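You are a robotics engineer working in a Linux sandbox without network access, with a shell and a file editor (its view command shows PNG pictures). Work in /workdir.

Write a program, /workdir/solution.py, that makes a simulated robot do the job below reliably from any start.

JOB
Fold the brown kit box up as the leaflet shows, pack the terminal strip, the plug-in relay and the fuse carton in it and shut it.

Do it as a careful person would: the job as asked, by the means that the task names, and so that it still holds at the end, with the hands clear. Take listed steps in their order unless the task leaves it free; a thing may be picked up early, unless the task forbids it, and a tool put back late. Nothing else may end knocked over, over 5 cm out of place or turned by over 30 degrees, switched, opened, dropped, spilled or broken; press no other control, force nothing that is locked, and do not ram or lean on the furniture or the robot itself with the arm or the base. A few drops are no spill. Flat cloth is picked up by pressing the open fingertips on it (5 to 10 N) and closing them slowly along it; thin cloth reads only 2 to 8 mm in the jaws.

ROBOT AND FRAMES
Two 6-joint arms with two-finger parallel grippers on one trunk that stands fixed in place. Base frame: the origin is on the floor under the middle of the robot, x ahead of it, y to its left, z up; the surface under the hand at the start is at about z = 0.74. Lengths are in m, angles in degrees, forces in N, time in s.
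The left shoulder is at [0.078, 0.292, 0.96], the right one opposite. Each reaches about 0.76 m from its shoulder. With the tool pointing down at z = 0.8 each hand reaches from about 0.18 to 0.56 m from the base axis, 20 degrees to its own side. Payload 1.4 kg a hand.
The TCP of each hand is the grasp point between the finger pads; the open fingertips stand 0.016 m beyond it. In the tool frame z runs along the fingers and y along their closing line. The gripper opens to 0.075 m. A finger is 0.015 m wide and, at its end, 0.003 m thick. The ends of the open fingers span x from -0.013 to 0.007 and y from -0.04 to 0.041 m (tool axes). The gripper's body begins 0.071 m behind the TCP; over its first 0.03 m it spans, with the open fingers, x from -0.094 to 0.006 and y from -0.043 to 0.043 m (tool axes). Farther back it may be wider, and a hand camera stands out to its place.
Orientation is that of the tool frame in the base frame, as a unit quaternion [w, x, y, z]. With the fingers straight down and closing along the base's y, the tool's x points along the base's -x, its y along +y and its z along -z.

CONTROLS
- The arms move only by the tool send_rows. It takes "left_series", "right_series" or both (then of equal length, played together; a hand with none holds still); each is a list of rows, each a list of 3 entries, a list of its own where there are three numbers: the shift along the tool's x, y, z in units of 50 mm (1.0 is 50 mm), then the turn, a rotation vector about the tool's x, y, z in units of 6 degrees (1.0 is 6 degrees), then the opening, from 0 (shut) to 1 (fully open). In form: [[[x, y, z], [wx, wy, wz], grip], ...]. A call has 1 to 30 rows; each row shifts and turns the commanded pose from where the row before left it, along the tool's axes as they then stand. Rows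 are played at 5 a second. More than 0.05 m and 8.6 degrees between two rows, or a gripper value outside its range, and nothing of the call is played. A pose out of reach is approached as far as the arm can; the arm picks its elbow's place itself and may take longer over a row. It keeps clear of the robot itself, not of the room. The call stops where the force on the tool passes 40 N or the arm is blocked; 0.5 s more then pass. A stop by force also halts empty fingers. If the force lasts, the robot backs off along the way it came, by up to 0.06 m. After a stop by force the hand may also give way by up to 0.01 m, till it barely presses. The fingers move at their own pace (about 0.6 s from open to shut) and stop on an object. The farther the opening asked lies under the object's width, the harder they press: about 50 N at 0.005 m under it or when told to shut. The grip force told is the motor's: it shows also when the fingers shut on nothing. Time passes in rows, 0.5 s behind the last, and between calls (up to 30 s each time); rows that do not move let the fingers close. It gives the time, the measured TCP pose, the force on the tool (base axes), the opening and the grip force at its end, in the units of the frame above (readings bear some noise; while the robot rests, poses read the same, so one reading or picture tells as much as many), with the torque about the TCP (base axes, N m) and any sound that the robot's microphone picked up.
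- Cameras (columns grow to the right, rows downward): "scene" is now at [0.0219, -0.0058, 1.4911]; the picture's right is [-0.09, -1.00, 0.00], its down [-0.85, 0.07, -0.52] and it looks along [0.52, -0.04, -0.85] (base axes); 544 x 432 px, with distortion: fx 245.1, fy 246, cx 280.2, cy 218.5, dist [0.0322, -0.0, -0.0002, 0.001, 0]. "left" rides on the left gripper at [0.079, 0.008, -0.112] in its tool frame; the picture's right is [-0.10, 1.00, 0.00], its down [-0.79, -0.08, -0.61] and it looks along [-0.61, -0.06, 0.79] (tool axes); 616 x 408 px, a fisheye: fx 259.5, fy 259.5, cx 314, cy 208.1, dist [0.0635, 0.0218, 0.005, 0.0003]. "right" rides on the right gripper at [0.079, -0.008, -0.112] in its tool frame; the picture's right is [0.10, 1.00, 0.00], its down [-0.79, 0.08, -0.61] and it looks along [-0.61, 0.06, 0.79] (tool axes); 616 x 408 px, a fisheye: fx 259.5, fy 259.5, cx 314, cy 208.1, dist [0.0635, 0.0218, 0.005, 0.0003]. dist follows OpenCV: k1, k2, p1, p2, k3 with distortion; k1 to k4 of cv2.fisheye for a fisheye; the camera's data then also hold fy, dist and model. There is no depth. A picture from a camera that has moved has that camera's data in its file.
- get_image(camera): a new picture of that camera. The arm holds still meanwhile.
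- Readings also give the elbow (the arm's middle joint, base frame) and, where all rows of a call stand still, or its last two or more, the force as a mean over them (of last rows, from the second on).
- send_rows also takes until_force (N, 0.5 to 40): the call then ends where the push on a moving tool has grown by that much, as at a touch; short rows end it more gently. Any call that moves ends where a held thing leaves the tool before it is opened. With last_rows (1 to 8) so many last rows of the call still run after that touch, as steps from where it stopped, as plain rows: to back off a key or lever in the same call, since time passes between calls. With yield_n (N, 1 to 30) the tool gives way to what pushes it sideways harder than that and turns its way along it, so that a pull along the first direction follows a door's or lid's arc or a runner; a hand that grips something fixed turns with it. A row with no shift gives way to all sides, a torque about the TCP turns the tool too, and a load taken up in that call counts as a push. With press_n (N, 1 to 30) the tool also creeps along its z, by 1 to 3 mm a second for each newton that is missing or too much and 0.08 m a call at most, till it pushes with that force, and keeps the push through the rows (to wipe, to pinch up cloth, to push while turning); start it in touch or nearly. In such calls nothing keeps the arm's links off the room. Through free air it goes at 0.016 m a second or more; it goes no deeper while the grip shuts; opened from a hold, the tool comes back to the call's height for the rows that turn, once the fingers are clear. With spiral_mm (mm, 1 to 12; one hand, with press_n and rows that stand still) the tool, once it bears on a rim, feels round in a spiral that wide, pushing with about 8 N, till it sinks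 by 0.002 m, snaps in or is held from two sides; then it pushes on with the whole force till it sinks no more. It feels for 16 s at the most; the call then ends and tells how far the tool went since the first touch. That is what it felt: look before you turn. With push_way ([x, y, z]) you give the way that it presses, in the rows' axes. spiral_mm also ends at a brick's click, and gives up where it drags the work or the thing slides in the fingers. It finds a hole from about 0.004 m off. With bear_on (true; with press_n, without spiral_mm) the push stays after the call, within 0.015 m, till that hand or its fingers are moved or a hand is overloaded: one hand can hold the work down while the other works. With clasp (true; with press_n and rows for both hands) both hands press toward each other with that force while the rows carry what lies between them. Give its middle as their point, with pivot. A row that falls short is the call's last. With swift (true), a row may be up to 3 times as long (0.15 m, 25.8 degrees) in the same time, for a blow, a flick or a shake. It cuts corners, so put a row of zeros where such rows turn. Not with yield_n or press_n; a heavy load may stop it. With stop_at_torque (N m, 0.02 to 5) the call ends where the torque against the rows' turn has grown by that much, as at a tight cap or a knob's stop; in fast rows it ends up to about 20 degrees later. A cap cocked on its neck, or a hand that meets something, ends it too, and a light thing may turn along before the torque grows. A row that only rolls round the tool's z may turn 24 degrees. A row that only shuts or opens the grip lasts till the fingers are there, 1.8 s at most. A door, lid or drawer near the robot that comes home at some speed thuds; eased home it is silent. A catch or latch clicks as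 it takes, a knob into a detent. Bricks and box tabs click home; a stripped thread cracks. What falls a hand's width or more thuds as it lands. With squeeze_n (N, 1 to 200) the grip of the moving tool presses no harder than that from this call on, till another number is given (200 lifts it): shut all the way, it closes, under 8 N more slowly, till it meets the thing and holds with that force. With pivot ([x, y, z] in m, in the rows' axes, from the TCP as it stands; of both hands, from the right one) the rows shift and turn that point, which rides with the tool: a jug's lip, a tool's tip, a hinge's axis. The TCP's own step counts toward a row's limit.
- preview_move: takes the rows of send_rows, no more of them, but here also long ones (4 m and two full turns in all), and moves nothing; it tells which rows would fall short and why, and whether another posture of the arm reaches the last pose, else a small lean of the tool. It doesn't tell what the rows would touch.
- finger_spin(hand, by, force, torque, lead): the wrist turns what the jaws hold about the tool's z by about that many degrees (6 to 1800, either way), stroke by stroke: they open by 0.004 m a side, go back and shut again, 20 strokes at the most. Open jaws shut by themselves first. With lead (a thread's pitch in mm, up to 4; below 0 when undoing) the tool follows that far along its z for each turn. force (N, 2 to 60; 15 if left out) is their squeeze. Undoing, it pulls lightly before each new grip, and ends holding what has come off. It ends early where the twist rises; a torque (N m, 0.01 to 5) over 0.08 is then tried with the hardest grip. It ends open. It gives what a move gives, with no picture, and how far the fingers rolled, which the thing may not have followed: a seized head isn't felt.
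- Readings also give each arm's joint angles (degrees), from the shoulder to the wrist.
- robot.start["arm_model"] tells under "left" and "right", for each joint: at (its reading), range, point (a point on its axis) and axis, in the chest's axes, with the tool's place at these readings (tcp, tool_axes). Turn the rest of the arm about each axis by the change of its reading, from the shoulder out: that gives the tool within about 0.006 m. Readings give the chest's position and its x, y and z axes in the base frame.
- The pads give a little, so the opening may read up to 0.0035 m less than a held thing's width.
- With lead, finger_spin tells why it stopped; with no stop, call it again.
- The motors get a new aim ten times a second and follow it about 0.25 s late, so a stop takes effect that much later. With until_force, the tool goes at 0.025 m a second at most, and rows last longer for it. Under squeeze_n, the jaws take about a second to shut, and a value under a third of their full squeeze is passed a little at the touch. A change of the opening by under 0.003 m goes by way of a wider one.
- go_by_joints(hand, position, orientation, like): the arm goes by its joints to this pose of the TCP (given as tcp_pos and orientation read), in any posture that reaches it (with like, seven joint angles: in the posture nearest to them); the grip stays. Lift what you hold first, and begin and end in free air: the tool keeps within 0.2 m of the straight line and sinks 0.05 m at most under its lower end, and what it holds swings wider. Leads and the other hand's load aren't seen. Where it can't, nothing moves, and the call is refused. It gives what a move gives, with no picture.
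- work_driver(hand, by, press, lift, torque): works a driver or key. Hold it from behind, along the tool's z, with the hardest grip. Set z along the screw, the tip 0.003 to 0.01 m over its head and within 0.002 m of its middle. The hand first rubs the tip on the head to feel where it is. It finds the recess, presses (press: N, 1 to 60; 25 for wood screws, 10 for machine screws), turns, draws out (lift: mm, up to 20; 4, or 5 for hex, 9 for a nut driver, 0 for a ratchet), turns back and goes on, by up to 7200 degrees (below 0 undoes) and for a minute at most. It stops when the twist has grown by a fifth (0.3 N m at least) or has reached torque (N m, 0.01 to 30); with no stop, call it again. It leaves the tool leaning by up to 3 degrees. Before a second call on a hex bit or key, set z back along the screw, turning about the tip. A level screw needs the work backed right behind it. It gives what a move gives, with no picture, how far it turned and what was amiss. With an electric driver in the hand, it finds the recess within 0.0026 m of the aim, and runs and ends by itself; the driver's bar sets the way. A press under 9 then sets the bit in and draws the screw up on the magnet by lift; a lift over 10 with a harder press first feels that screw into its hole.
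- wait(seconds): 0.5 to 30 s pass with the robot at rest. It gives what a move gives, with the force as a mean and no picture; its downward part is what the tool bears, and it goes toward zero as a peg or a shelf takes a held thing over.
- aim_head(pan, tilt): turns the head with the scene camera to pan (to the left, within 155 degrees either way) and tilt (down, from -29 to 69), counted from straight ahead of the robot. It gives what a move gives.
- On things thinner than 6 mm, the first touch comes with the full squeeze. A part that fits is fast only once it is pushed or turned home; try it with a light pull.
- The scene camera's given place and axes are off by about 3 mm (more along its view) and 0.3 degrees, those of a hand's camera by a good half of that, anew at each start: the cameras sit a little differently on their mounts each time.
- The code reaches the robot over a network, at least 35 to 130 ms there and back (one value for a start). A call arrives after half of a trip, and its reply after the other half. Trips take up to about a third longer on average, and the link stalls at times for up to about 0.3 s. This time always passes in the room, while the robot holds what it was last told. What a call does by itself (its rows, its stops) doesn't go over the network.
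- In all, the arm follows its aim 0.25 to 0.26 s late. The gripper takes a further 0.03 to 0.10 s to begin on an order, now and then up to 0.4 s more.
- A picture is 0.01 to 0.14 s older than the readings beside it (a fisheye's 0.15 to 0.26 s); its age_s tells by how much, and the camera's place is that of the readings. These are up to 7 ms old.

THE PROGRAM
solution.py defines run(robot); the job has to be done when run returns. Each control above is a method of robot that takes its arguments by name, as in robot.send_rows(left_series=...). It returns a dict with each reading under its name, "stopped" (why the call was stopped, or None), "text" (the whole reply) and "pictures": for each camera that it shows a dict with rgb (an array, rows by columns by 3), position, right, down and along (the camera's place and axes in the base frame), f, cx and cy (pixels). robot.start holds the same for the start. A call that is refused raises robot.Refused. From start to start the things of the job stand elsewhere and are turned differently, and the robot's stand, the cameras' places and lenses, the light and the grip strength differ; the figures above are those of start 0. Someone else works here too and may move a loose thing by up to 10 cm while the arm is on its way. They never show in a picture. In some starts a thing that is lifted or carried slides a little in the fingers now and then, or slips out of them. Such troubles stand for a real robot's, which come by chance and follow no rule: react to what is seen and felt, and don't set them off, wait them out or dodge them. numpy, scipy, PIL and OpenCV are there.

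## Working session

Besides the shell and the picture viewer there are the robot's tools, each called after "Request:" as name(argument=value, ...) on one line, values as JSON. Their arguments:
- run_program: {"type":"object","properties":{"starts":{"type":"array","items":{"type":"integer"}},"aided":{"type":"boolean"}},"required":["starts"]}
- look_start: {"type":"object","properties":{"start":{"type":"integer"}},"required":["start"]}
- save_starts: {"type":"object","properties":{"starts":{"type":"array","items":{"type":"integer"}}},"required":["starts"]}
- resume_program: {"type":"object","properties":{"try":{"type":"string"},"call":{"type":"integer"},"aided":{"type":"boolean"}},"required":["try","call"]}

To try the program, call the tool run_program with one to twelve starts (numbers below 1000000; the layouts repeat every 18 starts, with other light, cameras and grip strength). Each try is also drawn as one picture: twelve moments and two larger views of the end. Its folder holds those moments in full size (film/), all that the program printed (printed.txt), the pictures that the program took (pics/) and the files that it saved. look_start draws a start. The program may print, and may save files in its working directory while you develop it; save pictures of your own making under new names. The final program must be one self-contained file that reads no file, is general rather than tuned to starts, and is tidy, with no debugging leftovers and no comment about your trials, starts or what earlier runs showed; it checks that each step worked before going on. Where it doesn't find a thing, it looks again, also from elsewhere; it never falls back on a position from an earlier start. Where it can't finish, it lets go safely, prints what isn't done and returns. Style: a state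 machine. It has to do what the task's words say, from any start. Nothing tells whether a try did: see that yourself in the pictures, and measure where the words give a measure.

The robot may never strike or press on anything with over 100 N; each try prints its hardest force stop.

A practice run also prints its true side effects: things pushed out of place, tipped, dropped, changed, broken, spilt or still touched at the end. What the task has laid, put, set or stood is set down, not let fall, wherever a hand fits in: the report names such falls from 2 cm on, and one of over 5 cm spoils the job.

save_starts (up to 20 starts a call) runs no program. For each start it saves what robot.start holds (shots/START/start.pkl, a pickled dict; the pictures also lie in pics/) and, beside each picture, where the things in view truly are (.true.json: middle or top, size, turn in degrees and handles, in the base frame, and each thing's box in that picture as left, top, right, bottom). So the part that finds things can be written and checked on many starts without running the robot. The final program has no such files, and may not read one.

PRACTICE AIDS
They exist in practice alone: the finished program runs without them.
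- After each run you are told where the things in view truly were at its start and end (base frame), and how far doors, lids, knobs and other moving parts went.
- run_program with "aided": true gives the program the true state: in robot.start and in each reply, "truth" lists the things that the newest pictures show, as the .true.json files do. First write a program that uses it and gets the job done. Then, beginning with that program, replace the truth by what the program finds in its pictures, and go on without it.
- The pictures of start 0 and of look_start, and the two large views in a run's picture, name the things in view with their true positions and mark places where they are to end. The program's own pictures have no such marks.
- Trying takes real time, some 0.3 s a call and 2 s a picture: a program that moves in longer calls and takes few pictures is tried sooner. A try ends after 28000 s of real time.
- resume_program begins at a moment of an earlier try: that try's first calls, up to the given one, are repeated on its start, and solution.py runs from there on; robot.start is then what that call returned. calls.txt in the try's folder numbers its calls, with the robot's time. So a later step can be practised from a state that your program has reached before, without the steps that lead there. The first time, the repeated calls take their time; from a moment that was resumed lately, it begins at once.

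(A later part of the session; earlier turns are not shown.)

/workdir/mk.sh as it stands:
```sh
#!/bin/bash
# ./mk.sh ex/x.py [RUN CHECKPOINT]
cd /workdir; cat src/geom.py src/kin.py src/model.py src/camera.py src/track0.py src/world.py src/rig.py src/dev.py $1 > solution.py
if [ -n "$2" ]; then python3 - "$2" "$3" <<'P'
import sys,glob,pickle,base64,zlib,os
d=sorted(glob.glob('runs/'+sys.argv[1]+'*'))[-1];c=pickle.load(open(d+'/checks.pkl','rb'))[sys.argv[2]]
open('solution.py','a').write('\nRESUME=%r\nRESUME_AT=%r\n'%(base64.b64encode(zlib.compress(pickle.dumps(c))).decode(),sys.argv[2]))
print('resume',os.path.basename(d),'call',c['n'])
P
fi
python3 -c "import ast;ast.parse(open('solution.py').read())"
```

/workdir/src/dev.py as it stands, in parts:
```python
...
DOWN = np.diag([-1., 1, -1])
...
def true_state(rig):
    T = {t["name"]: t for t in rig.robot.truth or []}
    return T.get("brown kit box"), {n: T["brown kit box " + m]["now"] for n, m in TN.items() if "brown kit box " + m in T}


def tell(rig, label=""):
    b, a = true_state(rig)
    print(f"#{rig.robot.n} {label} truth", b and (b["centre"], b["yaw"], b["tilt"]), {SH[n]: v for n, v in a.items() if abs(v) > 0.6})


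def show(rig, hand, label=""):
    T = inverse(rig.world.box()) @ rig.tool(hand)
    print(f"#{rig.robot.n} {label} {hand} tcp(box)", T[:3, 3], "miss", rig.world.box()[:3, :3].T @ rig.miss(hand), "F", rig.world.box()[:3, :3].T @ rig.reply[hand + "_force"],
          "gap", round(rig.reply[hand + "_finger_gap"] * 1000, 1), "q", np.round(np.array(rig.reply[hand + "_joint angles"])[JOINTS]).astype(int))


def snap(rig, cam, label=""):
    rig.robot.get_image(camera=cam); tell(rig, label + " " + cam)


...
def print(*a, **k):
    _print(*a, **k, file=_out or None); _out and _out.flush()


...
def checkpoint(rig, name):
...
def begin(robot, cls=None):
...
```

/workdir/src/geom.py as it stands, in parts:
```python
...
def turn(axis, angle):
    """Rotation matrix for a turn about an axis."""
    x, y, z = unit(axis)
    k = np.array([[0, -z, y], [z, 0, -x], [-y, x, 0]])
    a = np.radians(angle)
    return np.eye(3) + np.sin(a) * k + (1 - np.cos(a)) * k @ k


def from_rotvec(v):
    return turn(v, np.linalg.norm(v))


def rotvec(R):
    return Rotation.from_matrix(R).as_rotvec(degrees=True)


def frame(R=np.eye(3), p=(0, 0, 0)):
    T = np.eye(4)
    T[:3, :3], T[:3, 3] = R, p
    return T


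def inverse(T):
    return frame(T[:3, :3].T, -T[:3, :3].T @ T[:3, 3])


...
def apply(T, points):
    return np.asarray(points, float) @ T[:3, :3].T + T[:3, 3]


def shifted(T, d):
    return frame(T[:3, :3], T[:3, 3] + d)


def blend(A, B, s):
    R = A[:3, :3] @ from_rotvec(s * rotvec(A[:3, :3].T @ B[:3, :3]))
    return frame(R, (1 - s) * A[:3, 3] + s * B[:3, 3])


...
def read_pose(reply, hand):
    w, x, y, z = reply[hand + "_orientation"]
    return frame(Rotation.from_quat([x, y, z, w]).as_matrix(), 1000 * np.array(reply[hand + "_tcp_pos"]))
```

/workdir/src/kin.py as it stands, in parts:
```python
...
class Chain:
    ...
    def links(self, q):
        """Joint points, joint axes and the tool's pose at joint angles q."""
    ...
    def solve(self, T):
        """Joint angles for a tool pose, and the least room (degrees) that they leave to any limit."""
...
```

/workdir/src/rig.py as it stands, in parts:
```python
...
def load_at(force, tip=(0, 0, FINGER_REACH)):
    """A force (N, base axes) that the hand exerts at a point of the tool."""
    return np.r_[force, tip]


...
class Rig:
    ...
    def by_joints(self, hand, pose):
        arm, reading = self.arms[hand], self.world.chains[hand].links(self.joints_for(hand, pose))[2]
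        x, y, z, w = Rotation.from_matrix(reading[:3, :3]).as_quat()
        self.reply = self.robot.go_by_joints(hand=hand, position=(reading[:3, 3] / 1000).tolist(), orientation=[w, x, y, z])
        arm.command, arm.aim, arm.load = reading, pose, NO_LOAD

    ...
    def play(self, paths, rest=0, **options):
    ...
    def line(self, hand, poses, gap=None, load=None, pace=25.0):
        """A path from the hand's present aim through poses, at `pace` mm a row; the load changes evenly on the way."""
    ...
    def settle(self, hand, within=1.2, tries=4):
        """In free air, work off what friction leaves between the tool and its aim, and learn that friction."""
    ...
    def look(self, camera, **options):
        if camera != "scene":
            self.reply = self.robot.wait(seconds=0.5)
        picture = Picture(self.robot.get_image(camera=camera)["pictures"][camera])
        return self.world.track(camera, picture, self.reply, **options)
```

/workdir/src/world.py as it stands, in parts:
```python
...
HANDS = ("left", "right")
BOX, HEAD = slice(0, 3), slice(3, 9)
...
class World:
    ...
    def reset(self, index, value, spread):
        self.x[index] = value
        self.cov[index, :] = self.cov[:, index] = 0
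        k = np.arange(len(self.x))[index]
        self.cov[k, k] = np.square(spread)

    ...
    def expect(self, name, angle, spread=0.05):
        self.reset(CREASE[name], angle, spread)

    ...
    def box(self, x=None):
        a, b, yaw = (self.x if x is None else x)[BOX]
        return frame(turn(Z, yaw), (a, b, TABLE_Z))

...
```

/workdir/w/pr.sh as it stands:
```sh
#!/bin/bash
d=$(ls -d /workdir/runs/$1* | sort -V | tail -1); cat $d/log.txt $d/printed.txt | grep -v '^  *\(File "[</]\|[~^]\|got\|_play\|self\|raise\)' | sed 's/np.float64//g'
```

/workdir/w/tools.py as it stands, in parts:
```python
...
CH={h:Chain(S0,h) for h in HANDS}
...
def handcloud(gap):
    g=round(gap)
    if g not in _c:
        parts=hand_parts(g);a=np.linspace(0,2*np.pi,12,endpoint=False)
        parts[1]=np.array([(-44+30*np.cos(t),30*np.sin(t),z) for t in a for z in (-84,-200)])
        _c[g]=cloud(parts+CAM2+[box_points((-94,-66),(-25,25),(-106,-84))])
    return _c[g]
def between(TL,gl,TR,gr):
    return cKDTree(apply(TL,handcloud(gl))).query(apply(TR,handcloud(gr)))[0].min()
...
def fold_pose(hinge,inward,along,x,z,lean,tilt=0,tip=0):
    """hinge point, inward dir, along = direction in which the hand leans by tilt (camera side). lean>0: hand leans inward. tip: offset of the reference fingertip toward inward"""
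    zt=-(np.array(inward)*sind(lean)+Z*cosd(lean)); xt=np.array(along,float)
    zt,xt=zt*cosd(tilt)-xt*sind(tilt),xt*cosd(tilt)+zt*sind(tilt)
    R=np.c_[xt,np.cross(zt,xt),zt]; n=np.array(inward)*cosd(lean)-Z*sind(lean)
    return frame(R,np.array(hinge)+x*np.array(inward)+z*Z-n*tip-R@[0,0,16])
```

View /workdir/start0/pics/000_scene.png

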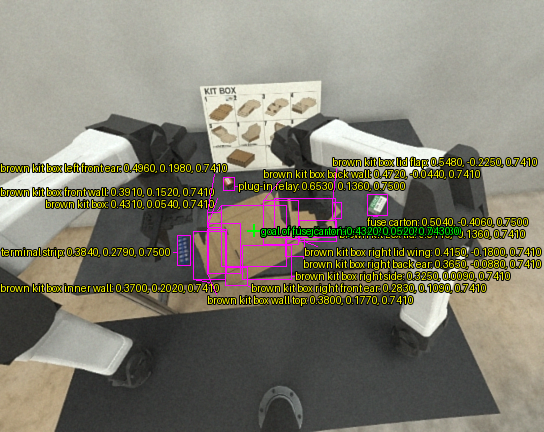

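```bash
cd /workdir; ls runs w shots/1 shots/1/pics; cat shots/1/pics/000_scene.true.json | python3 -c "
import json,sys
d=json.load(sys.stdin)
for t in (d if isinstance(d,list) else d.get('things',d)): print(t)
" | cut -c1-420; cat w/tools.py; cat ex/e7.py
```

```text
runs:
002_start0
003_start2
004_start1
005_start1
006_start1
007_start1
008_start1
009_start1
010_start1
011_start1
012_start1
013_start1
014_start1
015_start1
016_start1
017_start1
018_start1
019_start1

shots/1:
pics
start.pkl

shots/1/pics:
000_left.json
000_left.png
000_left.true.json
000_right.json
000_right.png
000_right.true.json
000_scene.json
000_scene.png
000_scene.true.json

w:
ba.py
cal1.py
cal_004.pkl
cal_exp.py
cam.py
fing.py
hand.py
id1.py
kin1.py
leaf.png
lib0.py
m.png
mont.py
poses.json
pr.sh
t1.py
t2.py
t3.py
tools.py
top.py
zoom.py
{'name': 'brown kit box', 'centre': [0.376, 0.073, 0.741], 'size': [0.183, 0.163, 0.003], 'yaw': -179.0, 'tilt': 0, 'foot_top_z': [0.74, 0.743], 'box': [226, 225, 285, 284]}
{'name': 'terminal strip', 'centre': [0.473, 0.29, 0.75], 'size': [0.09, 0.028, 0.021], 'yaw': 171.0, 'tilt': 0, 'foot_top_z': [0.74, 0.761], 'box': [176, 208, 197, 237]}
{'name': 'brown kit box inside', 'top': [0.376, 0.071, 0.743], 'size': [0.156, 0.126], 'yaw': -179.0}
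{'name': 'plug-in relay', 'centre': [0.428, 0.355, 0.75], 'size': [0.046, 0.028, 0.021], 'yaw': -50.0, 'tilt': 0, 'foot_top_z': [0.74, 0.761], 'box': [152, 227, 172, 244]}
{'name': 'fuse carton', 'centre': [0.4, -0.413, 0.75], 'size': [0.07, 0.042, 0.021], 'yaw': -79.0, 'tilt': 0, 'foot_top_z': [0.74, 0.761], 'box': [408, 236, 440, 255]}
{'name': 'brown kit box right back ear', 'centre': [0.263, -0.035, 0.741], 'handles': [[0.267, -0.055, 0.741]], 'moves': 'turns', 'axis': [-1.0, -0.02, 0.0], 'pivot': [0.261, -0.008, 0.741], 'now': 0.0, 'shut_open': [90.0, 0.0], 'box': [283, 284, 304, 300]}
{'name': 'brown kit box right lid wing', 'centre': [0.275, -0.139, 0.741], 'handles': [[0.261, -0.15, 0.741]], 'moves': 'turns', 'axis': [-0.02, 1.0, 0.0], 'pivot': [0.293, -0.136, 0.741], 'now': 0.0, 'shut_open': [90.0, 0.0], 'box': [304, 281, 356, 296]}
{'name': 'brown kit box back wall', 'centre': [0.378, -0.033, 0.741], 'moves': 'turns', 'axis': [-1.0, -0.02, 0.0], 'pivot': [0.377, -0.009, 0.741], 'now': -0.0, 'shut_open': [90.0, 0.0], 'box': [283, 225, 303, 283]}
{'name': 'brown kit box lid', 'centre': [0.38, -0.134, 0.741], 'moves': 'turns', 'axis': [-1.0, -0.02, 0.0], 'pivot': [0.378, -0.057, 0.741], 'now': 0.0, 'shut_open': [90.0, 0.0], 'box': [299, 232, 358, 282]}
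{'name': 'brown kit box right side', 'centre': [0.26, 0.07, 0.741], 'moves': 'turns', 'axis': [-0.02, 1.0, 0.0], 'pivot': [0.284, 0.071, 0.741], 'now': 0.0, 'shut_open': [90.0, 0.0], 'box': [225, 283, 284, 302]}
{'name': 'brown kit box lid flap', 'centre': [0.382, -0.23, 0.741], 'handles': [[0.382, -0.242, 0.741]], 'moves': 'turns', 'axis': [-1.0, -0.02, 0.0], 'pivot': [0.382, -0.21, 0.741], 'now': 0.0, 'shut_open': [90.0, 0.0], 'box': [352, 229, 371, 279]}
{'name': 'brown kit box left lid wing', 'centre': [0.486, -0.134, 0.741], 'handles': [[0.499, -0.145, 0.741]], 'moves': 'turns', 'axis': [0.02, -1.0, 0.0], 'pivot': [0.467, -0.132, 0.741], 'now': 0.0, 'shut_open': [90.0, 0.0]}
{'name': 'brown kit box left back ear', 'centre': [0.493, -0.03, 0.741], 'handles': [[0.484, -0.051, 0.741]], 'moves': 'turns', 'axis': [-1.0, -0.02, 0.0], 'pivot': [0.494, -0.003, 0.741], 'now': 0.0, 'shut_open': [90.0, 0.0], 'box': [283, 213, 299, 225]}
{'name': 'brown kit box right front ear', 'centre': [0.258, 0.178, 0.741], 'handles': [[0.262, 0.2, 0.741]], 'moves': 'turns', 'axis': [1.0, 0.02, 0.0], 'pivot': [0.258, 0.148, 0.741], 'now': -0.0, 'shut_open': [90.0, 0.0], 'box': [203, 285, 226, 301]}
{'name': 'brown kit box left side', 'centre': [0.491, 0.075, 0.741], 'moves': 'turns', 'axis': [0.02, -1.0, 0.0], 'pivot': [0.467, 0.075, 0.741], 'now': 0.0, 'shut_open': [90.0, 0.0], 'box': [231, 212, 283, 226]}
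{'name': 'brown kit box front wall', 'centre': [0.373, 0.178, 0.741], 'moves': 'turns', 'axis': [1.0, 0.02, 0.0], 'pivot': [0.374, 0.154, 0.741], 'now': -0.0, 'shut_open': [90.0, 0.0], 'box': [207, 226, 230, 285]}
import sys,pickle,glob,json,time
QUIET=1
exec(''.join(open(f'/workdir/src/{n}.py').read() for n in ['geom','kin','model','camera','track0','world','rig','dev']))
from scipy.spatial import ConvexHull,cKDTree
S0=pickle.load(open('/workdir/shots/1/start.pkl','rb'))
CH={h:Chain(S0,h) for h in HANDS}
def cloud(parts,step=6):
    out=[]
    for P in parts:
        H=ConvexHull(P)
        for a,b,c in P[H.simplices]:
            n=int(max(np.linalg.norm(a-b),np.linalg.norm(a-c))/step)+1
            i,j=np.indices((n+1,n+1));k=i+j<=n
            out.append(a+np.outer(i[k]/n,b-a)+np.outer(j[k]/n,c-a))
    P=np.vstack(out);_,k=np.unique(np.round(P/(step*.6)),axis=0,return_index=True);return np.vstack([P[k]]+list(parts))
_c={}
CAM2=[box_points((72,102),(-20,20),(-134,-102)),box_points((-14,75),(-12,12),(-119,-107))]
def handcloud(gap):
    g=round(gap)
    if g not in _c:
        parts=hand_parts(g);a=np.linspace(0,2*np.pi,12,endpoint=False)
        parts[1]=np.array([(-44+30*np.cos(t),30*np.sin(t),z) for t in a for z in (-84,-200)])
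        _c[g]=cloud(parts+CAM2+[box_points((-94,-66),(-25,25),(-106,-84))])
    return _c[g]
def between(TL,gl,TR,gr):
    return cKDTree(apply(TL,handcloud(gl))).query(apply(TR,handcloud(gr)))[0].min()
def panel_gaps(T,gap,angles,skip=0):
    P0=handcloud(gap);P=apply(T,P0[P0[:,2]<16.5-skip]);F=panel_frames(angles);out={}
    for n in PANELS:
        Q=apply(inverse(F[n]),P);o=np.array(PANELS[n][3],float);a=o;b=np.roll(o,-1,0)
        t=np.clip(np.einsum('pek,ek->pe',Q[:,None,:2]-a,b-a)/np.sum((b-a)**2,1),0,1)
        d=np.linalg.norm(Q[:,None,:2]-a-t[...,None]*(b-a),axis=2).min(1);d[inside(o,Q)]=0
        out[n]=np.hypot(d,np.maximum(abs(Q[:,2]-1.4)-1.4,0)).min()
    return out
def draw(scenes,file='/workdir/w/m.png',views=((90,0),(0,0),(0,90),(35,30)),size=380,scale=1.0,centre=(0,0,70)):
    rows=[]
    for angles,hands,label in scenes:
        F=panel_frames(angles);polys=[]
        for n in PANELS:
            o=np.array(PANELS[n][3],float);polys.append((apply(F[n],np.c_[o,np.full(len(o),1.4)]),(120,175,215)))
        for (T,gap),col in zip(hands,[(200,120,90),(90,160,90)]):
            for P in hand_parts(gap)+CAM2:
                P=apply(T,P)
                for s in ConvexHull(P).simplices: polys.append((P[s],col))
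        row=[]
        for az,el in views:
            d=np.array([cosd(az)*cosd(el),sind(az)*cosd(el),sind(el)]);r=np.array([-sind(az),cosd(az),0]);u=np.cross(d,r)
            im=np.full((size,size,3),255,np.uint8)
            for P,col in sorted(polys,key=lambda t:t[0].mean(0)@d):
                Q=P-centre;uv=(np.c_[size/2+Q@r*scale,size/2-Q@u*scale]*16).astype(np.int32)
                nn=unit(np.cross(P[1]-P[0],P[-1]-P[0]));sh=.6+.4*abs(nn@unit([.3,.5,.8]))
                cv2.fillPoly(im,[uv],[c*sh for c in col],cv2.LINE_AA,4)
                if col[0]==120: cv2.polylines(im,[uv],True,(0,0,100),1,cv2.LINE_AA,4)
            cv2.putText(im,f'{label} {az},{el}',(3,14),0,.45,(0,0,0));row.append(im)
        rows.append(np.hstack(row))
    cv2.imwrite(file,np.vstack(rows))
D=turn(Z,180)@DOWN
I4=np.eye(4)
def fold_pose(hinge,inward,along,x,z,lean,tilt=0,tip=0):
    """hinge point, inward dir, along = direction in which the hand leans by tilt (camera side). lean>0: hand leans inward. tip: offset of the reference fingertip toward inward"""
    zt=-(np.array(inward)*sind(lean)+Z*cosd(lean)); xt=np.array(along,float)
    zt,xt=zt*cosd(tilt)-xt*sind(tilt),xt*cosd(tilt)+zt*sind(tilt)
    R=np.c_[xt,np.cross(zt,xt),zt]; n=np.array(inward)*cosd(lean)-Z*sind(lean)
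    return frame(R,np.array(hinge)+x*np.array(inward)+z*Z-n*tip-R@[0,0,16])
def run(robot):
    rig=begin(robot); w=rig.world
    h='left'; snap(rig,h); seed_truth(rig); B=w.box()
    P=lambda x,z,lean,tip=0,tilt=15: B@fold_pose((91.4,0,0),-X,-Y,x,z,lean,tilt,tip)
    rig.move(h,*[P(24*sind(lean),24*cosd(lean)-2,lean) for lean in (-15,0,15,35)],pace=8); show(rig,h); snap(rig,h); seed_truth(rig); B=w.box()
    checkpoint(rig,'leaning')
    rig.move(h,P(20,20,30,-10),gap=25,rest=1); snap(rig,h,'open');
    rig.move(h,P(24,16,20,-20),P(30,12,0,-30),gap=60,pace=4); show(rig,h); snap(rig,h)
    for z in (5,-5,-15):
        rig.move(h,P(32,z,-4,-30),pace=4); show(rig,h); snap(rig,h)
    rig.move(h,P(20,30,0,-30),P(-10,70,0,-30),pace=8); snap(rig,h,'released'); snap(rig,'scene')
    checkpoint(rig,'folded')
    seed_truth(rig); B=w.box()
    rig.move(h,P(0,70,0),P(0,25,0),gap=50); rig.move(h,P(0,25,0),gap=0,rest=5); snap(rig,h)
    for lean in (-20,-40):
        rig.move(h,P(24*sind(lean),24*cosd(lean)-2,lean),pace=8); show(rig,h); snap(rig,h)
    rig.move(h,rig.aim[h],gap=60,rest=4); snap(rig,h)
```

```bash
cd /workdir; cat > w/p1.py <<'E'
exec(open('/workdir/w/tools.py').read())
for xc,yc,v,U,L in ((385,60,30,91.4,48),(350,60,30,91.4,48),(385,60,220,87,40),(350,60,220,87,40)):
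  B=frame(turn(Z,180),(xc,yc,740))
  for near in ('left','right'):
    far='right' if near=='left' else 'left'
    best=[]
    for ln in (0,-10,-20,-30):
     for lf in (0,-10,-20,-30):
      for tn in (0,10,20,30):
       for tf in (0,10,20,30):
        room=[];Ts=[]
        for x,z in ((-L-8,0),(22,24)):
            Ts=[]
            for h,s,l,t in ((near,1,ln,tn),(far,-1,lf,tf)):
                cs=-Y if h=='left' else Y
                T=B@fold_pose((s*U,v,0)+cs*20,-s*X,cs,x,z,l,t); Ts.append(T); room.append(CH[h].solve(T)[1])
        wr=[apply(T,[-44,0,-170]) for T in Ts]
        best.append((min(min(room),15)+np.linalg.norm(wr[0]-wr[1])/40,round(min(room)),ln,lf,tn,tf,round(np.linalg.norm(wr[0]-wr[1])),Ts))
    best.sort(key=lambda b:-b[0])
    print(xc,yc,v,'near',near,[(b[1:7],round(between(b[7][0],0,b[7][1],0))) for b in best[:3]])
E
python3 w/p1.py; python3 - <<'E'
import pickle
c=pickle.load(open('/workdir/runs/014_start1/checks.pkl','rb'))
print({k:v['n'] for k,v in c.items()})
E
head -c 1500 runs/014_start1/calls.txt; ls runs/014_start1; grep -h "refus\|Refus\|clear" runs/*/printed.txt | head
```

```text
385 60 30 near left [((20, -30, 0, 20, 30, 262), 97), ((14, -30, 0, 30, 30, 276), 98), ((19, -20, 0, 30, 30, 251), 82)]
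385 60 30 near right [((28, -30, 0, 30, 30, 276), 98), ((35, -30, 0, 20, 30, 262), 97), ((23, -30, 0, 30, 20, 260), 93)]
350 60 30 near left [((22, -30, 0, 20, 30, 262), 97), ((15, -20, 0, 30, 30, 251), 82), ((22, -30, 0, 20, 20, 250), 93)]
350 60 30 near right [((26, -30, -10, 30, 30, 303), 119), ((30, -30, -10, 20, 30, 291), 117), ((15, -30, -10, 30, 20, 290), 113)]
385 60 220 near left [((24, -30, -10, 30, 30, 295), 111), ((24, -30, -10, 20, 30, 283), 108), ((20, -30, -10, 30, 20, 282), 104)]
385 60 220 near right [((-74, -30, 0, 30, 30, 269), 90), ((-74, -30, 0, 20, 30, 254), 88), ((-74, -20, 0, 30, 30, 244), 73)]
350 60 220 near left [((33, -30, -10, 30, 30, 295), 111), ((33, -30, -10, 20, 30, 283), 108), ((30, -30, -10, 30, 20, 282), 104)]
350 60 220 near right [((-30, -30, 0, 30, 30, 269), 90), ((-30, -30, 0, 20, 30, 254), 88), ((-30, -20, 0, 30, 30, 244), 73)]
{'ready': 6}
1 1.4 s go_by_joints
2 2.8 s go_by_joints
3 2.9 s get_image
4 6.3 s send_rows
5 7.5 s wait
6 7.6 s get_image
7 9.2 s send_rows
8 9.3 s get_image
9 10.4 s wait
10 10.5 s get_image
11 12.2 s send_rows
12 13.2 s send_rows
13 14.2 s send_rows
14 15.2 s send_rows
15 16.3 s send_rows
16 17.5 s send_rows
17 19.1 s send_rows
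18 20.9 s send_rows
19 21.0 s get_image
calls.txt
checks.pkl
film
film.png
log.txt
moves.pkl
pics
printed.txt
solution.py
```

```bash
cd /workdir; cat >> src/dev.py <<'E'


def both(rig, goals, pace=25.0, rest=0, **options):
    """goals: {hand: dict(pose, gap, load)}; the hands arrive together"""
    lines = {h: rig.line(h, [g["pose"]], g.get("gap"), g.get("load"), pace) for h, g in goals.items()}
    n = max(map(len, lines.values())); paths = {}
    for h, g in goals.items():
        arm = rig.arms[h]; l0, l1 = arm.load, lines[h][-1][2]
        if not l0[:3].any(): l0 = np.r_[0, 0, 0, l1[3:]]
        paths[h] = [(blend(arm.aim, g["pose"], (i + 1) / n), lines[h][-1][1], l0 + (l1 - l0) * (i + 1) / n) for i in range(n)]
    rig.play(paths, rest, **options)


def truth_fix(rig, h):
    snap(rig, h); b, a = true_state(rig); w = rig.world
    for n, v in a.items(): w.expect(n, v)
    if b: w.reset(BOX, [b["centre"][0] * 1000, b["centre"][1] * 1000, b["yaw"]], [1, 1, 1])
    rig.look(h)
E
cat > ex/e9.py <<'E'
def run(robot):
    rig=begin(robot); w=rig.world
    role={'left':(1,-Y),'right':(-1,Y)}
    U,L,V=91.4,48,45
    def P(h,x,z,lean,tilt=15):
        s,cs=role[h]
        T=fold_pose((s*U,V,0)+cs*12,-s*X,cs,x,z,lean,tilt,3)
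        return w.box()@shifted(T,-6*T[:3,0])
    def G(x,z,leans,fx=0,fz=0,tilt=15):
        return {h:dict(pose=P(h,x,z,l,tilt),gap=0,load=load_at(w.box()[:3,:3]@(-role[h][0]*X*fx+Z*fz))) for h,l in zip(HANDS,leans)}
    rig.by_joints('left',P('left',-L-8,90,-5)); rig.by_joints('right',P('right',-L-8,90,0))
    rig.look('right',reaches=(24,16,12,8,5,3,3)); print(rig.look('left'),w.x[BOX])
    both(rig,G(-L-8,25,(-5,0)))
    for h in HANDS: rig.settle(h); print(rig.look(h),w.x[BOX]); tell(rig)
    both(rig,G(-L-6,6,(-5,0)),pace=8)
    for h in HANDS: rig.settle(h)
    checkpoint(rig,'above')
    both(rig,G(-L-6,0,(-5,0),0,-2),pace=3)
    for h in HANDS: show(rig,h)
    both(rig,G(-L,0,(-5,0),2,-1),pace=2)
    for h in HANDS: show(rig,h)
    both(rig,G(-L,0,(-5,0),3.5,0),pace=2); snap(rig,'left')
    for x,z,ln,fx,fz,tilt in [(-47.3,7,-5,3.5,0,15),(-45,14,-8,3.5,0,15),(-37,27,-15,3,0,20),(-20,30,-22,3,0,25),(0,31,-30,3,0,25),(14,28,-30,3,-1,25),(21,23,-30,4.5,-3,25)]:
        both(rig,G(x,z,(ln,ln/3),fx,fz,tilt),pace=4)
        for h in HANDS: show(rig,h)
        snap(rig,'left' if z!=14 else 'scene')
    rig.robot.wait(seconds=20); snap(rig,'scene')
    both(rig,G(5,31,(-30,-10),2,0,25),pace=5); both(rig,G(-25,33,(-25,-5),0,0,25),pace=5); both(rig,G(-30,90,(-25,-5),0,0,25)); snap(rig,'scene')
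    checkpoint(rig,'sides')
E
./mk.sh ex/e9.py 014 ready
```

```text
resume 014_start1 call 6
```

Request:
resume_program(try="014_start1", call=6, aided=true)

```text
start 1: the program crashed; ended at 16 s after 7 calls; force stops 0; side effects: none; picture: runs/020_start1/film.png
truly, at the start (base frame, m): brown kit box middle [0.376, 0.073, 0.741], turned -179.0 degrees; terminal strip middle [0.473, 0.29, 0.75], turned 171.0 degrees; brown kit box inside top [0.376, 0.071, 0.743], turned -179.0 degrees; plug-in relay middle [0.428, 0.355, 0.75], turned -50.0 degrees; fuse carton middle [0.4, -0.413, 0.75], turned -79.0 degrees; brown kit box right back ear middle [0.263, -0.035, 0.741], turned to 0.0 degrees (shut 90.0, open 0.0); brown kit box right lid wing middle [0.275, -0.139, 0.741], turned to 0.0 degrees (shut 90.0, open 0.0); brown kit box back wall middle [0.378, -0.033, 0.741], turned to -0.0 degrees (shut 90.0, open 0.0); brown kit box lid middle [0.38, -0.134, 0.741], turned to 0.0 degrees (shut 90.0, open 0.0); brown kit box right side middle [0.26, 0.07, 0.741], turned to 0.0 degrees (shut 90.0, open 0.0); brown kit box lid flap middle [0.382, -0.23, 0.741], turned to 0.0 degrees (shut 90.0, open 0.0); brown kit box left lid wing middle [0.486, -0.134, 0.741], turned to 0.0 degrees (shut 90.0, open 0.0); brown kit box left back ear middle [0.493, -0.03, 0.741], turned to 0.0 degrees (shut 90.0, open 0.0); brown kit box right front ear middle [0.258, 0.178, 0.741], turned to -0.0 degrees (shut 90.0, open 0.0); brown kit box left side middle [0.491, 0.075, 0.741], turned to 0.0 degrees (shut 90.0, open 0.0); brown kit box front wall middle [0.373, 0.178, 0.741], turned to -0.0 degrees (shut 90.0, open 0.0)
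truly, at the end (base frame, m): brown kit box middle [0.376, 0.073, 0.741], turned -179.0 degrees; terminal strip middle [0.473, 0.29, 0.75], turned 171.0 degrees; brown kit box inside top [0.376, 0.071, 0.743], turned -179.0 degrees; plug-in relay middle [0.428, 0.355, 0.75], turned -50.0 degrees; fuse carton middle [0.4, -0.413, 0.75], turned -79.0 degrees; brown kit box left back ear middle [0.493, -0.03, 0.741], turned to 0.0 degrees (shut 90.0, open 0.0); brown kit box left side middle [0.491, 0.075, 0.741], turned to 0.0 degrees (shut 90.0, open 0.0); brown kit box right side middle [0.26, 0.07, 0.741], turned to 0.0 degrees (shut 90.0, open 0.0); brown kit box right back ear middle [0.263, -0.035, 0.741], turned to 0.0 degrees (shut 90.0, open 0.0); brown kit box back wall middle [0.378, -0.033, 0.741], turned to -0.0 degrees (shut 90.0, open 0.0); brown kit box left lid wing middle [0.486, -0.134, 0.741], turned to 0.0 degrees (shut 90.0, open 0.0); leaflet middle [0.673, 0.026, 0.873], turned -86.0 degrees; brown kit box right front ear middle [0.258, 0.178, 0.741], turned to -0.0 degrees (shut 90.0, open 0.0); brown kit box left front ear middle [0.489, 0.183, 0.741], turned to -0.0 degrees (shut 90.0, open 0.0); brown kit box lid middle [0.38, -0.134, 0.741], turned to 0.0 degrees (shut 90.0, open 0.0); brown kit box right lid wing middle [0.275, -0.139, 0.741], turned to 0.0 degrees (shut 90.0, open 0.0)
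truly, parts that move: brown kit box right back ear turns from 90 (shut) to 0 (open) degrees: 0 at the start, 0 to 0 on the way, 0 at the end; brown kit box right lid wing turns from 90 (shut) to 0 (open) degrees: 0 at the start, 0 to 0 on the way, 0 at the end; brown kit box back wall turns from 90 (shut) to 0 (open) degrees: -0 at the start, -0 to -0 on the way, -0 at the end; brown kit box lid turns from 90 (shut) to 0 (open) degrees: 0 at the start, 0 to 0 on the way, 0 at the end; brown kit box right side turns from 90 (shut) to 0 (open) degrees: 0 at the start, 0 to 0 on the way, 0 at the end; brown kit box lid flap turns from 90 (shut) to 0 (open) degrees: 0 at the start, 0 to 0 on the way, 0 at the end; brown kit box left lid wing turns from 90 (shut) to 0 (open) degrees: 0 at the start, 0 to 0 on the way, 0 at the end; brown kit box left back ear turns from 90 (shut) to 0 (open) degrees: 0 at the start, 0 to 0 on the way, 0 at the end
Traceback (most recent call last):
  File "solution.py", line 754, in run
    both(rig,G(-L-8,25,(-5,0)))
    ~~~~^^^^^^^^^^^^^^^^^^^^^^^
  File "solution.py", line 734, in both
    rig.play(paths, rest, **options)
    ~~~~~~~~^^^^^^^^^^^^^^^^^^^^^^^^
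  File "solution.py", line 686, in _logged
    _play(self, paths, *a, **k)
    ~~~~~^^^^^^^^^^^^^^^^^^^^^^
  File "solution.py", line 576, in play
    raise Hindered(self.reply["stopped"] or "a pose is out of reach")
<run_path>.Hindered: a pose is out of reach
```

```bash
cd /workdir; w/pr.sh
```

```text
((0.9934640522875817), 153) [ 375.8   73.6 -178.5]
   !! call 13 left hand out of reach, approached as far as the arm can row 1 (row 1: the arm would meet the robot's body; short by 0.016 m and 0.0 degrees)
Traceback (most recent call last):
  File "solution.py", line 754, in run
    both(rig,G(-L-8,25,(-5,0)))
  File "solution.py", line 734, in both
    rig.play(paths, rest, **options)
  File "solution.py", line 686, in _logged
  File "solution.py", line 576, in play
<run_path>.Hindered: a pose is out of reach
```

```bash
cd /workdir; cat > ex/e10.py <<'E'
import re
def row(A,B):
    s=inverse(A)@B
    return [(s[:3,3]/50).tolist(),(rotvec(s[:3,:3])/6).tolist(),0.0]
def run(robot):
    rig=begin(robot); w=rig.world; rng=np.random.default_rng(0); out=[]
    cur={h:read_pose(rig.reply,h) for h in HANDS}
    def rand(h,p):
        sg=1 if h=='left' else -1
        R=from_rotvec([rng.uniform(-45,45),rng.uniform(-35,35),0])@turn(Z,-sg*rng.uniform(-20,100))@DOWN
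        return frame(R,p)
    n=0
    while n<260:
        A=rand('left',[rng.uniform(120,330),rng.uniform(-160,330),rng.uniform(755,900)])
        if w.chains['left'].solve(A)[1]<4: continue
        M=shifted(A,[400-A[0,3],0,0])
        n+=1
        r=robot.preview_move(left_series=[row(cur['left'],M),row(M,A)]); out.append(('body',A,M,r['text']))
    n=0
    while n<300:
        p=np.array([rng.uniform(330,480),rng.uniform(-60,60),rng.uniform(760,840)])
        d=rng.uniform([-170,-20,-70],[170,240,70])
        A=rand('left',p+d/2); B=rand('right',p-d/2)
        if w.chains['left'].solve(A)[1]<4 or w.chains['right'].solve(B)[1]<4 or min(A[0,3],B[0,3])<300: continue
        MA=shifted(A,[0,130,0]); MB=shifted(B,[0,-130,0]); n+=1
        r=robot.preview_move(left_series=[row(cur['left'],MA),row(MA,A)],right_series=[row(cur['right'],MB),row(MB,B)]); out.append(('pair',A,B,r['text']))
    pickle.dump(out,open('probe.pkl','wb'))
    for o in out[:6]+out[-6:]: print(o[3])
E
./mk.sh ex/e10.py 014 ready
```

```text
resume 014_start1 call 6
```

Request:
resume_program(try="014_start1", call=6, aided=false)

```text
start 1: the program ran to its end; ended at 71 s after 560 calls; force stops 0; side effects: none; picture: runs/021_start1/film.png
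truly, at the start (base frame, m): brown kit box middle [0.376, 0.073, 0.741], turned -179.0 degrees; terminal strip middle [0.473, 0.29, 0.75], turned 171.0 degrees; brown kit box inside top [0.376, 0.071, 0.743], turned -179.0 degrees; plug-in relay middle [0.428, 0.355, 0.75], turned -50.0 degrees; fuse carton middle [0.4, -0.413, 0.75], turned -79.0 degrees; brown kit box right back ear middle [0.263, -0.035, 0.741], turned to 0.0 degrees (shut 90.0, open 0.0); brown kit box right lid wing middle [0.275, -0.139, 0.741], turned to 0.0 degrees (shut 90.0, open 0.0); brown kit box back wall middle [0.378, -0.033, 0.741], turned to -0.0 degrees (shut 90.0, open 0.0); brown kit box lid middle [0.38, -0.134, 0.741], turned to 0.0 degrees (shut 90.0, open 0.0); brown kit box right side middle [0.26, 0.07, 0.741], turned to 0.0 degrees (shut 90.0, open 0.0); brown kit box lid flap middle [0.382, -0.23, 0.741], turned to 0.0 degrees (shut 90.0, open 0.0); brown kit box left lid wing middle [0.486, -0.134, 0.741], turned to 0.0 degrees (shut 90.0, open 0.0); brown kit box left back ear middle [0.493, -0.03, 0.741], turned to 0.0 degrees (shut 90.0, open 0.0); brown kit box right front ear middle [0.258, 0.178, 0.741], turned to -0.0 degrees (shut 90.0, open 0.0); brown kit box left side middle [0.491, 0.075, 0.741], turned to 0.0 degrees (shut 90.0, open 0.0); brown kit box front wall middle [0.373, 0.178, 0.741], turned to -0.0 degrees (shut 90.0, open 0.0)
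truly, at the end (base frame, m): brown kit box middle [0.376, 0.073, 0.741], turned -179.0 degrees; terminal strip middle [0.473, 0.29, 0.75], turned 171.0 degrees; brown kit box inside top [0.376, 0.071, 0.743], turned -179.0 degrees; plug-in relay middle [0.428, 0.355, 0.75], turned -50.0 degrees; fuse carton middle [0.4, -0.413, 0.75], turned -79.0 degrees; brown kit box right side middle [0.26, 0.07, 0.741], turned to 0.0 degrees (shut 90.0, open 0.0); brown kit box right front ear middle [0.258, 0.178, 0.741], turned to -0.0 degrees (shut 90.0, open 0.0); brown kit box front wall middle [0.373, 0.178, 0.741], turned to -0.0 degrees (shut 90.0, open 0.0); brown kit box right back ear middle [0.263, -0.035, 0.741], turned to 0.0 degrees (shut 90.0, open 0.0); brown kit box wall top middle [0.373, 0.206, 0.741], turned to -0.0 degrees (shut 90.0, open 0.0); brown kit box back wall middle [0.378, -0.033, 0.741], turned to -0.0 degrees (shut 90.0, open 0.0); brown kit box inner wall middle [0.372, 0.233, 0.741], turned to 0.0 degrees (shut 90.0, open 0.0); brown kit box left side middle [0.491, 0.075, 0.741], turned to 0.0 degrees (shut 90.0, open 0.0); brown kit box left front ear middle [0.489, 0.183, 0.741], turned to -0.0 degrees (shut 90.0, open 0.0); brown kit box lid flap middle [0.382, -0.23, 0.741], turned to 0.0 degrees (shut 90.0, open 0.0); brown kit box right lid wing middle [0.275, -0.139, 0.741], turned to 0.0 degrees (shut 90.0, open 0.0)
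truly, parts that move: brown kit box right back ear turns from 90 (shut) to 0 (open) degrees: 0 at the start, 0 to 0 on the way, 0 at the end; brown kit box right lid wing turns from 90 (shut) to 0 (open) degrees: 0 at the start, 0 to 0 on the way, 0 at the end; brown kit box back wall turns from 90 (shut) to 0 (open) degrees: -0 at the start, -0 to -0 on the way, -0 at the end; brown kit box lid turns from 90 (shut) to 0 (open) degrees: 0 at the start, 0 to 0 on the way, 0 at the end; brown kit box right side turns from 90 (shut) to 0 (open) degrees: 0 at the start, 0 to 0 on the way, 0 at the end; brown kit box lid flap turns from 90 (shut) to 0 (open) degrees: 0 at the start, 0 to 0 on the way, 0 at the end; brown kit box left lid wing turns from 90 (shut) to 0 (open) degrees: 0 at the start, 0 to 0 on the way, 0 at the end; brown kit box left back ear turns from 90 (shut) to 0 (open) degrees: 0 at the start, 0 to 0 on the way, 0 at the end
```

```bash
cd /workdir; w/pr.sh | cut -c1-500
```

```text
every row is in reach
left hand would fall short: row 1, 2 (row 1: joint 4 at its end (1 is at the shoulder); short by 0.026 m and 20.0 degrees; another posture of the arm reaches the last pose)
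left hand would fall short: row 1, 2 (row 1: joint 4 at its end (1 is at the shoulder); short by 0.076 m and 16.0 degrees; another posture of the arm reaches the last pose)
left hand would fall short: row 2 (row 2: the arm would meet the robot's body; short by 0.023 m and 0.0 degrees; no clear posture reaches the last pose from here)
every row is in reach
every row is in reach
left hand would fall short: row 2 (row 2: the arm would meet the other arm; short by 0.011 m and 0.0 degrees; another posture of the arm reaches the last pose)
left hand would fall short: row 2 (row 2: the arm would meet the other arm; short by 0.023 m and 0.0 degrees; another posture of the arm reaches the last pose)
right hand would fall short: row 2 (row 2: the arm would meet the other arm; short by 0.023 m and 0.0 degrees; another posture of the arm reaches the last pose)
left hand would fall short: row 2 (row 2: the arm would meet the other arm; short by 0.099 m and 0.0 degrees; another posture of the arm reaches the last pose)
right hand would fall short: row 2 (row 2: the arm would meet the other arm; short by 0.099 m and 0.0 degrees; no clear posture reaches the last pose from here; it does with the tool turned by [-5.0, 12.0, -7.0] degrees about the base axes)
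every row is in reach
every row is in reach
left hand would fall short: row 2 (row 2: the arm would meet the other arm; short by 0.012 m and 0.0 degrees; another posture of the arm reaches the last pose)
right hand would fall short: row 2 (row 2: the arm would meet the other arm; short by 0.012 m and 0.0 degrees; another posture of the arm reaches the last pose)
```

```bash
cd /workdir; cat > w/p2.py <<'E'
exec(open('/workdir/w/tools.py').read())
import re
import matplotlib; matplotlib.use('Agg'); import matplotlib.pyplot as plt
D_=pickle.load(open('/workdir/runs/021_start1/probe.pkl','rb'))
ch=CH['left'];print(ch.wrist,ch.upper,ch.fore,ch.wrist_offset,ch.column)
fig,ax=plt.subplots(2,2,figsize=(12,9))
for k,A,M,t in D_:
    if k!='body':continue
    m=re.search(r"row 2 \(row 2: the arm would meet the robot's body; short by ([\d.]+) m and ([\d.]+)",t)
    if m and 'row 1' not in t and float(m[2])<1: T=shifted(A,[1000*float(m[1]),0,0]);c='r'
    elif t.startswith('every'): T=A;c='g'
    else: continue
    q,_=ch.solve(T);P=ch.links(q)[0]
    W=apply(T,ch.wrist)
    ax[0,0].plot(W[1],W[0],c+'.');ax[0,1].plot(P[3][1],P[3][0],c+'.');ax[1,0].plot(T[1,3],T[0,3],c+'.');ax[1,1].plot(W[2],W[0],c+'.')
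for a,t in zip(ax.flat,['wrist y-x','J4 y-x','tcp y-x','wrist z-x']):a.set_title(t);a.grid()
plt.tight_layout();plt.savefig('w/m.png',dpi=75)
E
python3 w/p2.py
```

```text
Traceback (most recent call last):
  File "/workdir/w/p2.py", line 3, in <module>
    import matplotlib; matplotlib.use('Agg'); import matplotlib.pyplot as plt
    ^^^^^^^^^^^^^^^^^
ModuleNotFoundError: No module named 'matplotlib'
```

```bash
cd /workdir; cat > w/p2.py <<'E'
exec(open('/workdir/w/tools.py').read())
import re
from scipy.optimize import least_squares
D_=pickle.load(open('/workdir/runs/021_start1/probe.pkl','rb'))
ch=CH['left'];print(ch.wrist,ch.upper,ch.fore,ch.wrist_offset,ch.column)
bd=[];free=[]
for k,A,M,t in D_:
    if k!='body':continue
    m=re.search(r"row 2 \(row 2: the arm would meet the robot's body; short by ([\d.]+) m and ([\d.]+)",t)
    if m and 'row 1' not in t and float(m[2])<1: bd.append(shifted(A,[1000*float(m[1]),0,0]))
    elif t.startswith('every'): free.append(A)
print(len(bd),len(free))
rows=[]
for T in bd:
    q,_=ch.solve(T);P=ch.links(q)[0];W=apply(T,ch.wrist)
    rows.append(np.r_[W,P[3],T[:3,3],apply(T,[88,8,-116])])
rows=np.array(rows);rows=rows[np.argsort(rows[:,1])]
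print(np.round(rows).astype(int))
E
python3 w/p2.py
```

```text
[ -44.     0.1 -166.3] 264.0346265715591 252.2381994146046 73.93306350947887 [ 59.9 299.9 960. ]
80 117
[[ 217 -122  929  218 -124 1002  236  -63  768  171    3  881]
 [ 197 -108  976  195 -100 1050  246  -62  818  187   22  921]
 [ 158  -61 1031  148  -26 1095  196 -101  868  110    6  917]
 [ 213  -59  918  216  -67  991  238   19  766  174   73  886]
 [ 277  -57  932  274  -51 1006  308  -40  764  181  -68  829]
 [ 263  -48  912  265  -51  985  305   30  764  181   43  839]
 [ 239  -39 1027  232  -26 1099  184  -92  872  105  -73  993]
 [ 226  -36  914  240  -64  981  231   84  790  215  104  934]
 [ 222  -33  926  237  -64  991  230   93  809  166   96  940]
 [ 240  -28  936  255  -57 1003  215   82  807  156   85  940]
 [ 268  -25  921  248    6  985  314  -70  762  181  -37  811]
 [ 200  -23  994  204  -33 1067  190   25  829   83   22  928]
 [ 276   -6  939  279  -10 1013  309   68  787  180   52  853]
 [ 205   -3  917  199   10  989  258   27  756  249  122  867]
 [ 176    7  998  159   51 1055  234  -48  846  213   90  889]
 [ 233    8  910  248  -18  978  241  124  784  261  145  926]
 [ 162   15  926  152   43  994  250   28  779  184  134  853]
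 [ 256   22  919  228   61  975  292  -51  767  180   36  800]
 [ 295   27  930  270   56  994  241  -64  794  179   54  853]
 [ 196   31  984  191   40 1057  206   46  813   95   82  899]
 [ 254   33  970  262   23 1043  175   40  818  114   40  951]
 [ 233   35 1025  224   48 1097  204   23  856  168  132  946]
 [ 301   36  913  313   23  985  281  104  756  178   54  847]
 [ 296   59  913  304   51  986  279  128  756  177  113  858]
 [ 272   61  937  259   76 1008  312   77  771  179   71  831]
 [ 171   65  947  188   31 1011  236  204  870  153  199  989]
 [ 189   65  953  204   37 1020  237  200  858  152  200  977]
 [ 263   74  994  264   72 1067  179   49  845  124   93  973]
 [ 170   77  946  159   99 1016  250  109  798  180  204  884]
 [ 312   78  888  286  100  953  258  -29  765  178   57  849]
 [ 231   83  962  252   55 1027  202  198  837  121  171  956]
 [ 169   92  975  179   72 1046  189  175  826   64  138  892]
 [ 173   94  958  156  125 1023  268  100  815  230  211  902]
 [ 171   98  977  181   79 1048  220  219  865  142  236  987]
 [ 280  100  955  258  119 1023  295   72  786  179  122  859]
 [ 204  101  950  194  115 1022  239  131  784  178  222  881]
 [ 216  105  920  237   79  986  234  244  821  182  237  957]
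 [ 220  106  963  242   79 1028  207  233  847  116  202  957]
 [ 264  107  910  249  121  981  206   47  759  184  179  818]
 [ 226  114  983  189  156 1032  262   21  843  178  140  853]
 [ 204  121  939  206  118 1013  239  209  796  200  261  925]
 [ 264  121  996  282  105 1065  200  193  853  180  235  991]
 [ 286  122  931  276  129 1004  280  138  760  179  178  857]
 [ 253  122  996  251  124 1070  204  123  832  186  228  931]
 [ 256  123  914  221  155  970  298   56  761  179  132  796]
 [ 280  125  901  277  127  975  197   74  759  197  206  821]
 [ 149  128 1038  148  129 1112  170  152  869   45  135  943]
 [ 264  128  956  232  155 1016  287   64  798  179  151  845]
 [ 190  130  958  173  153 1026  243  142  794  183  246  877]
 [ 167  132  997  168  131 1071  210  207  848   82  214  919]
 [ 244  136  970  276  108 1031  177  244  854  110  180  966]
 [ 292  140  926  283  146  999  266  114  758  167  119  864]
 [ 227  140  954  203  163 1020  229   92  789  182  218  845]
 [ 249  141  918  216  169  978  308  114  759  178  166  798]
 [ 185  161  912  176  171  985  233  219  757  170  293  866]
 [ 223  167  886  238  155  957  230  286  761  209  307  904]
 [ 182  175 1029  162  195 1097  204  162  859   97  231  931]
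 [ 277  180  914  272  183  987  301  288  782  177  259  853]
 [ 167  188 1015  148  208 1083  219  207  852  138  298  931]
 [ 282  191  905  290  187  979  264  288  764  167  264  871]
 [ 244  204  949  257  196 1021  171  223  794  106  225  925]
 [ 280  212  963  303  203 1033  194  253  820  170  301  956]
 [ 256  215  987  265  211 1061  183  186  834  121  178  966]
 [ 204  218  988  193  224 1061  242  301  843  115  239  880]
 [ 246  222  951  254  219 1024  213  234  782  241  342  876]
 [ 260  230 1028  271  227 1101  220  317  884  131  278  993]
 [ 222  235  968  214  239 1042  208  254  798  101  236  895]
 [ 191  236  998  172  245 1069  221  286  836  123  339  930]
 [ 282  236  954  310  228 1022  204  240  801  259  352  877]
 [ 241  236 1045  221  243 1116  241  219  874  132  263  960]
 [ 266  256 1007  281  253 1080  176  161  895  126  258  993]
 [ 222  259 1068  191  266 1134  252  238  900  140  307  964]
 [ 259  295  945  277  295 1017  211  227  795  215  368  832]
 [ 266  316  942  294  318 1011  187  199  844  133  270  960]
 [ 214  322  999  184  317 1066  244  244  848  115  284  904]
 [ 297  330  916  300  331  990  263  238  775  177  335  842]
 [ 204  339 1004  173  331 1070  244  317  838  113  342  895]
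 [ 294  340  916  308  342  988  240  240  786  159  323  875]
 [ 225  340 1020  235  342 1093  205  324  850  197  445  930]
 [ 273  377  952  314  391 1012  182  285  839  136  396  922]]
```

```bash
cd /workdir; cat >> w/p2.py <<'E'
def dist(T,p):
    P=apply(T,handcloud(0)); 
    d=np.c_[P[:,0]-p[0],np.maximum(abs(P[:,1])-p[1],-50),np.maximum(P[:,2]-p[2],p[3]-P[:,2])]
    return (np.linalg.norm(np.maximum(d,0),axis=1)+np.minimum(d.max(1),0)).min()
best=[]
for X0 in (120,135,150):
 for Z1 in (820,840,860,880):
  for Y0 in (300,400):
   for Z0 in (700,800):
    d=np.array([dist(T,(X0,Y0,Z1,Z0)) for T in bd]);best.append((np.percentile(d,75)-np.percentile(d,15),X0,Z1,Y0,Z0,np.percentile(d,[5,25,50,75,95]),np.percentile([dist(T,(X0,Y0,Z1,Z0)) for T in free],[0,3,10])))
for b in sorted(best,key=lambda b:b[0])[:5]:print(b)
ok=[];no=[]
for k,A,B,t in D_:
    if k!='pair':continue
    d=between(A,0,B,0)
    if t.startswith('every'): ok.append(d)
    elif 'other arm' in t and 'row 1' not in t: no.append(d)
print(np.sort(ok)[:30]);print(np.sort(no)[-30:],len(ok),len(no))
E
python3 w/p2.py | tail -9
```

```text
 [ 225  340 1020  235  342 1093  205  324  850  197  445  930]
 [ 273  377  952  314  391 1012  182  285  839  136  396  922]]
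(np.float64(24.93060489745408), 150, 880, 300, 700, array([-7.8,  0.8, 12.9, 23.2, 42.5]), array([-27.8,  -5.4,   9.3]))
(np.float64(24.93060489745408), 150, 880, 300, 800, array([-7.8,  0.8, 13.1, 23.2, 42.5]), array([-27.8,  -5.4,   9.3]))
(np.float64(25.186072352612175), 150, 860, 300, 700, array([-2.3,  5.2, 19.6, 26.5, 44.6]), array([-7.8,  3.4, 15.9]))
(np.float64(25.186072352612175), 150, 860, 300, 800, array([-2.3,  5.2, 19.6, 26.5, 45.3]), array([-7.8,  3.4, 15.9]))
(np.float64(25.379725565951613), 150, 880, 400, 700, array([-7.8, -0.8, 12.7, 23.2, 40.9]), array([-27.8,  -7.7,   5.9]))
[0.2 0.3 0.3 0.3 0.3 0.3 0.4 0.4 0.5 0.5 0.5 0.5 0.5 0.5 0.6 0.6 0.6 0.6 0.6 0.6 0.7 0.7 0.7 0.8 0.9 1.1 1.4 1.5 1.7 2.5]
[ 1.7  1.8  2.7  3.7  4.9  7.4  8.2  9.1 10.1 10.3 12.3 13.5 13.9 14.1 20.5 23.1 25.8 28.6 29.1 29.4 32.2 34.5 36.9 41.1 41.5 44.  47.1 47.8 51.8 54.7] 194 98
```

```bash
cd /workdir; sed -i "s/P('left',-L-8,90,-5)/P('left',-L-8,90,6)/; s/(-5,0)/(6,0)/g; s/(-47.3,7,-5,3.5,0,15),(-45,14,-8,3.5,0,15),(-37,27,-15,3,0,20),(-20,30,-22,3,0,25),(0,31,-30,3,0,25)/(-47.3,7,4,3.5,0,15),(-45,14,2,3.5,0,15),(-37,27,-3,3,0,20),(-20,30,-12,3,0,25),(0,31,-22,3,0,25)/; s/G(5,31,(-30,-10)/G(5,31,(-25,-10)/; s/33,(-25,-5)/33,(-10,-5)/; s/90,(-25,-5)/90,(-10,-5)/" ex/e9.py; ./mk.sh ex/e9.py 014 ready
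```

```text
resume 014_start1 call 6
```

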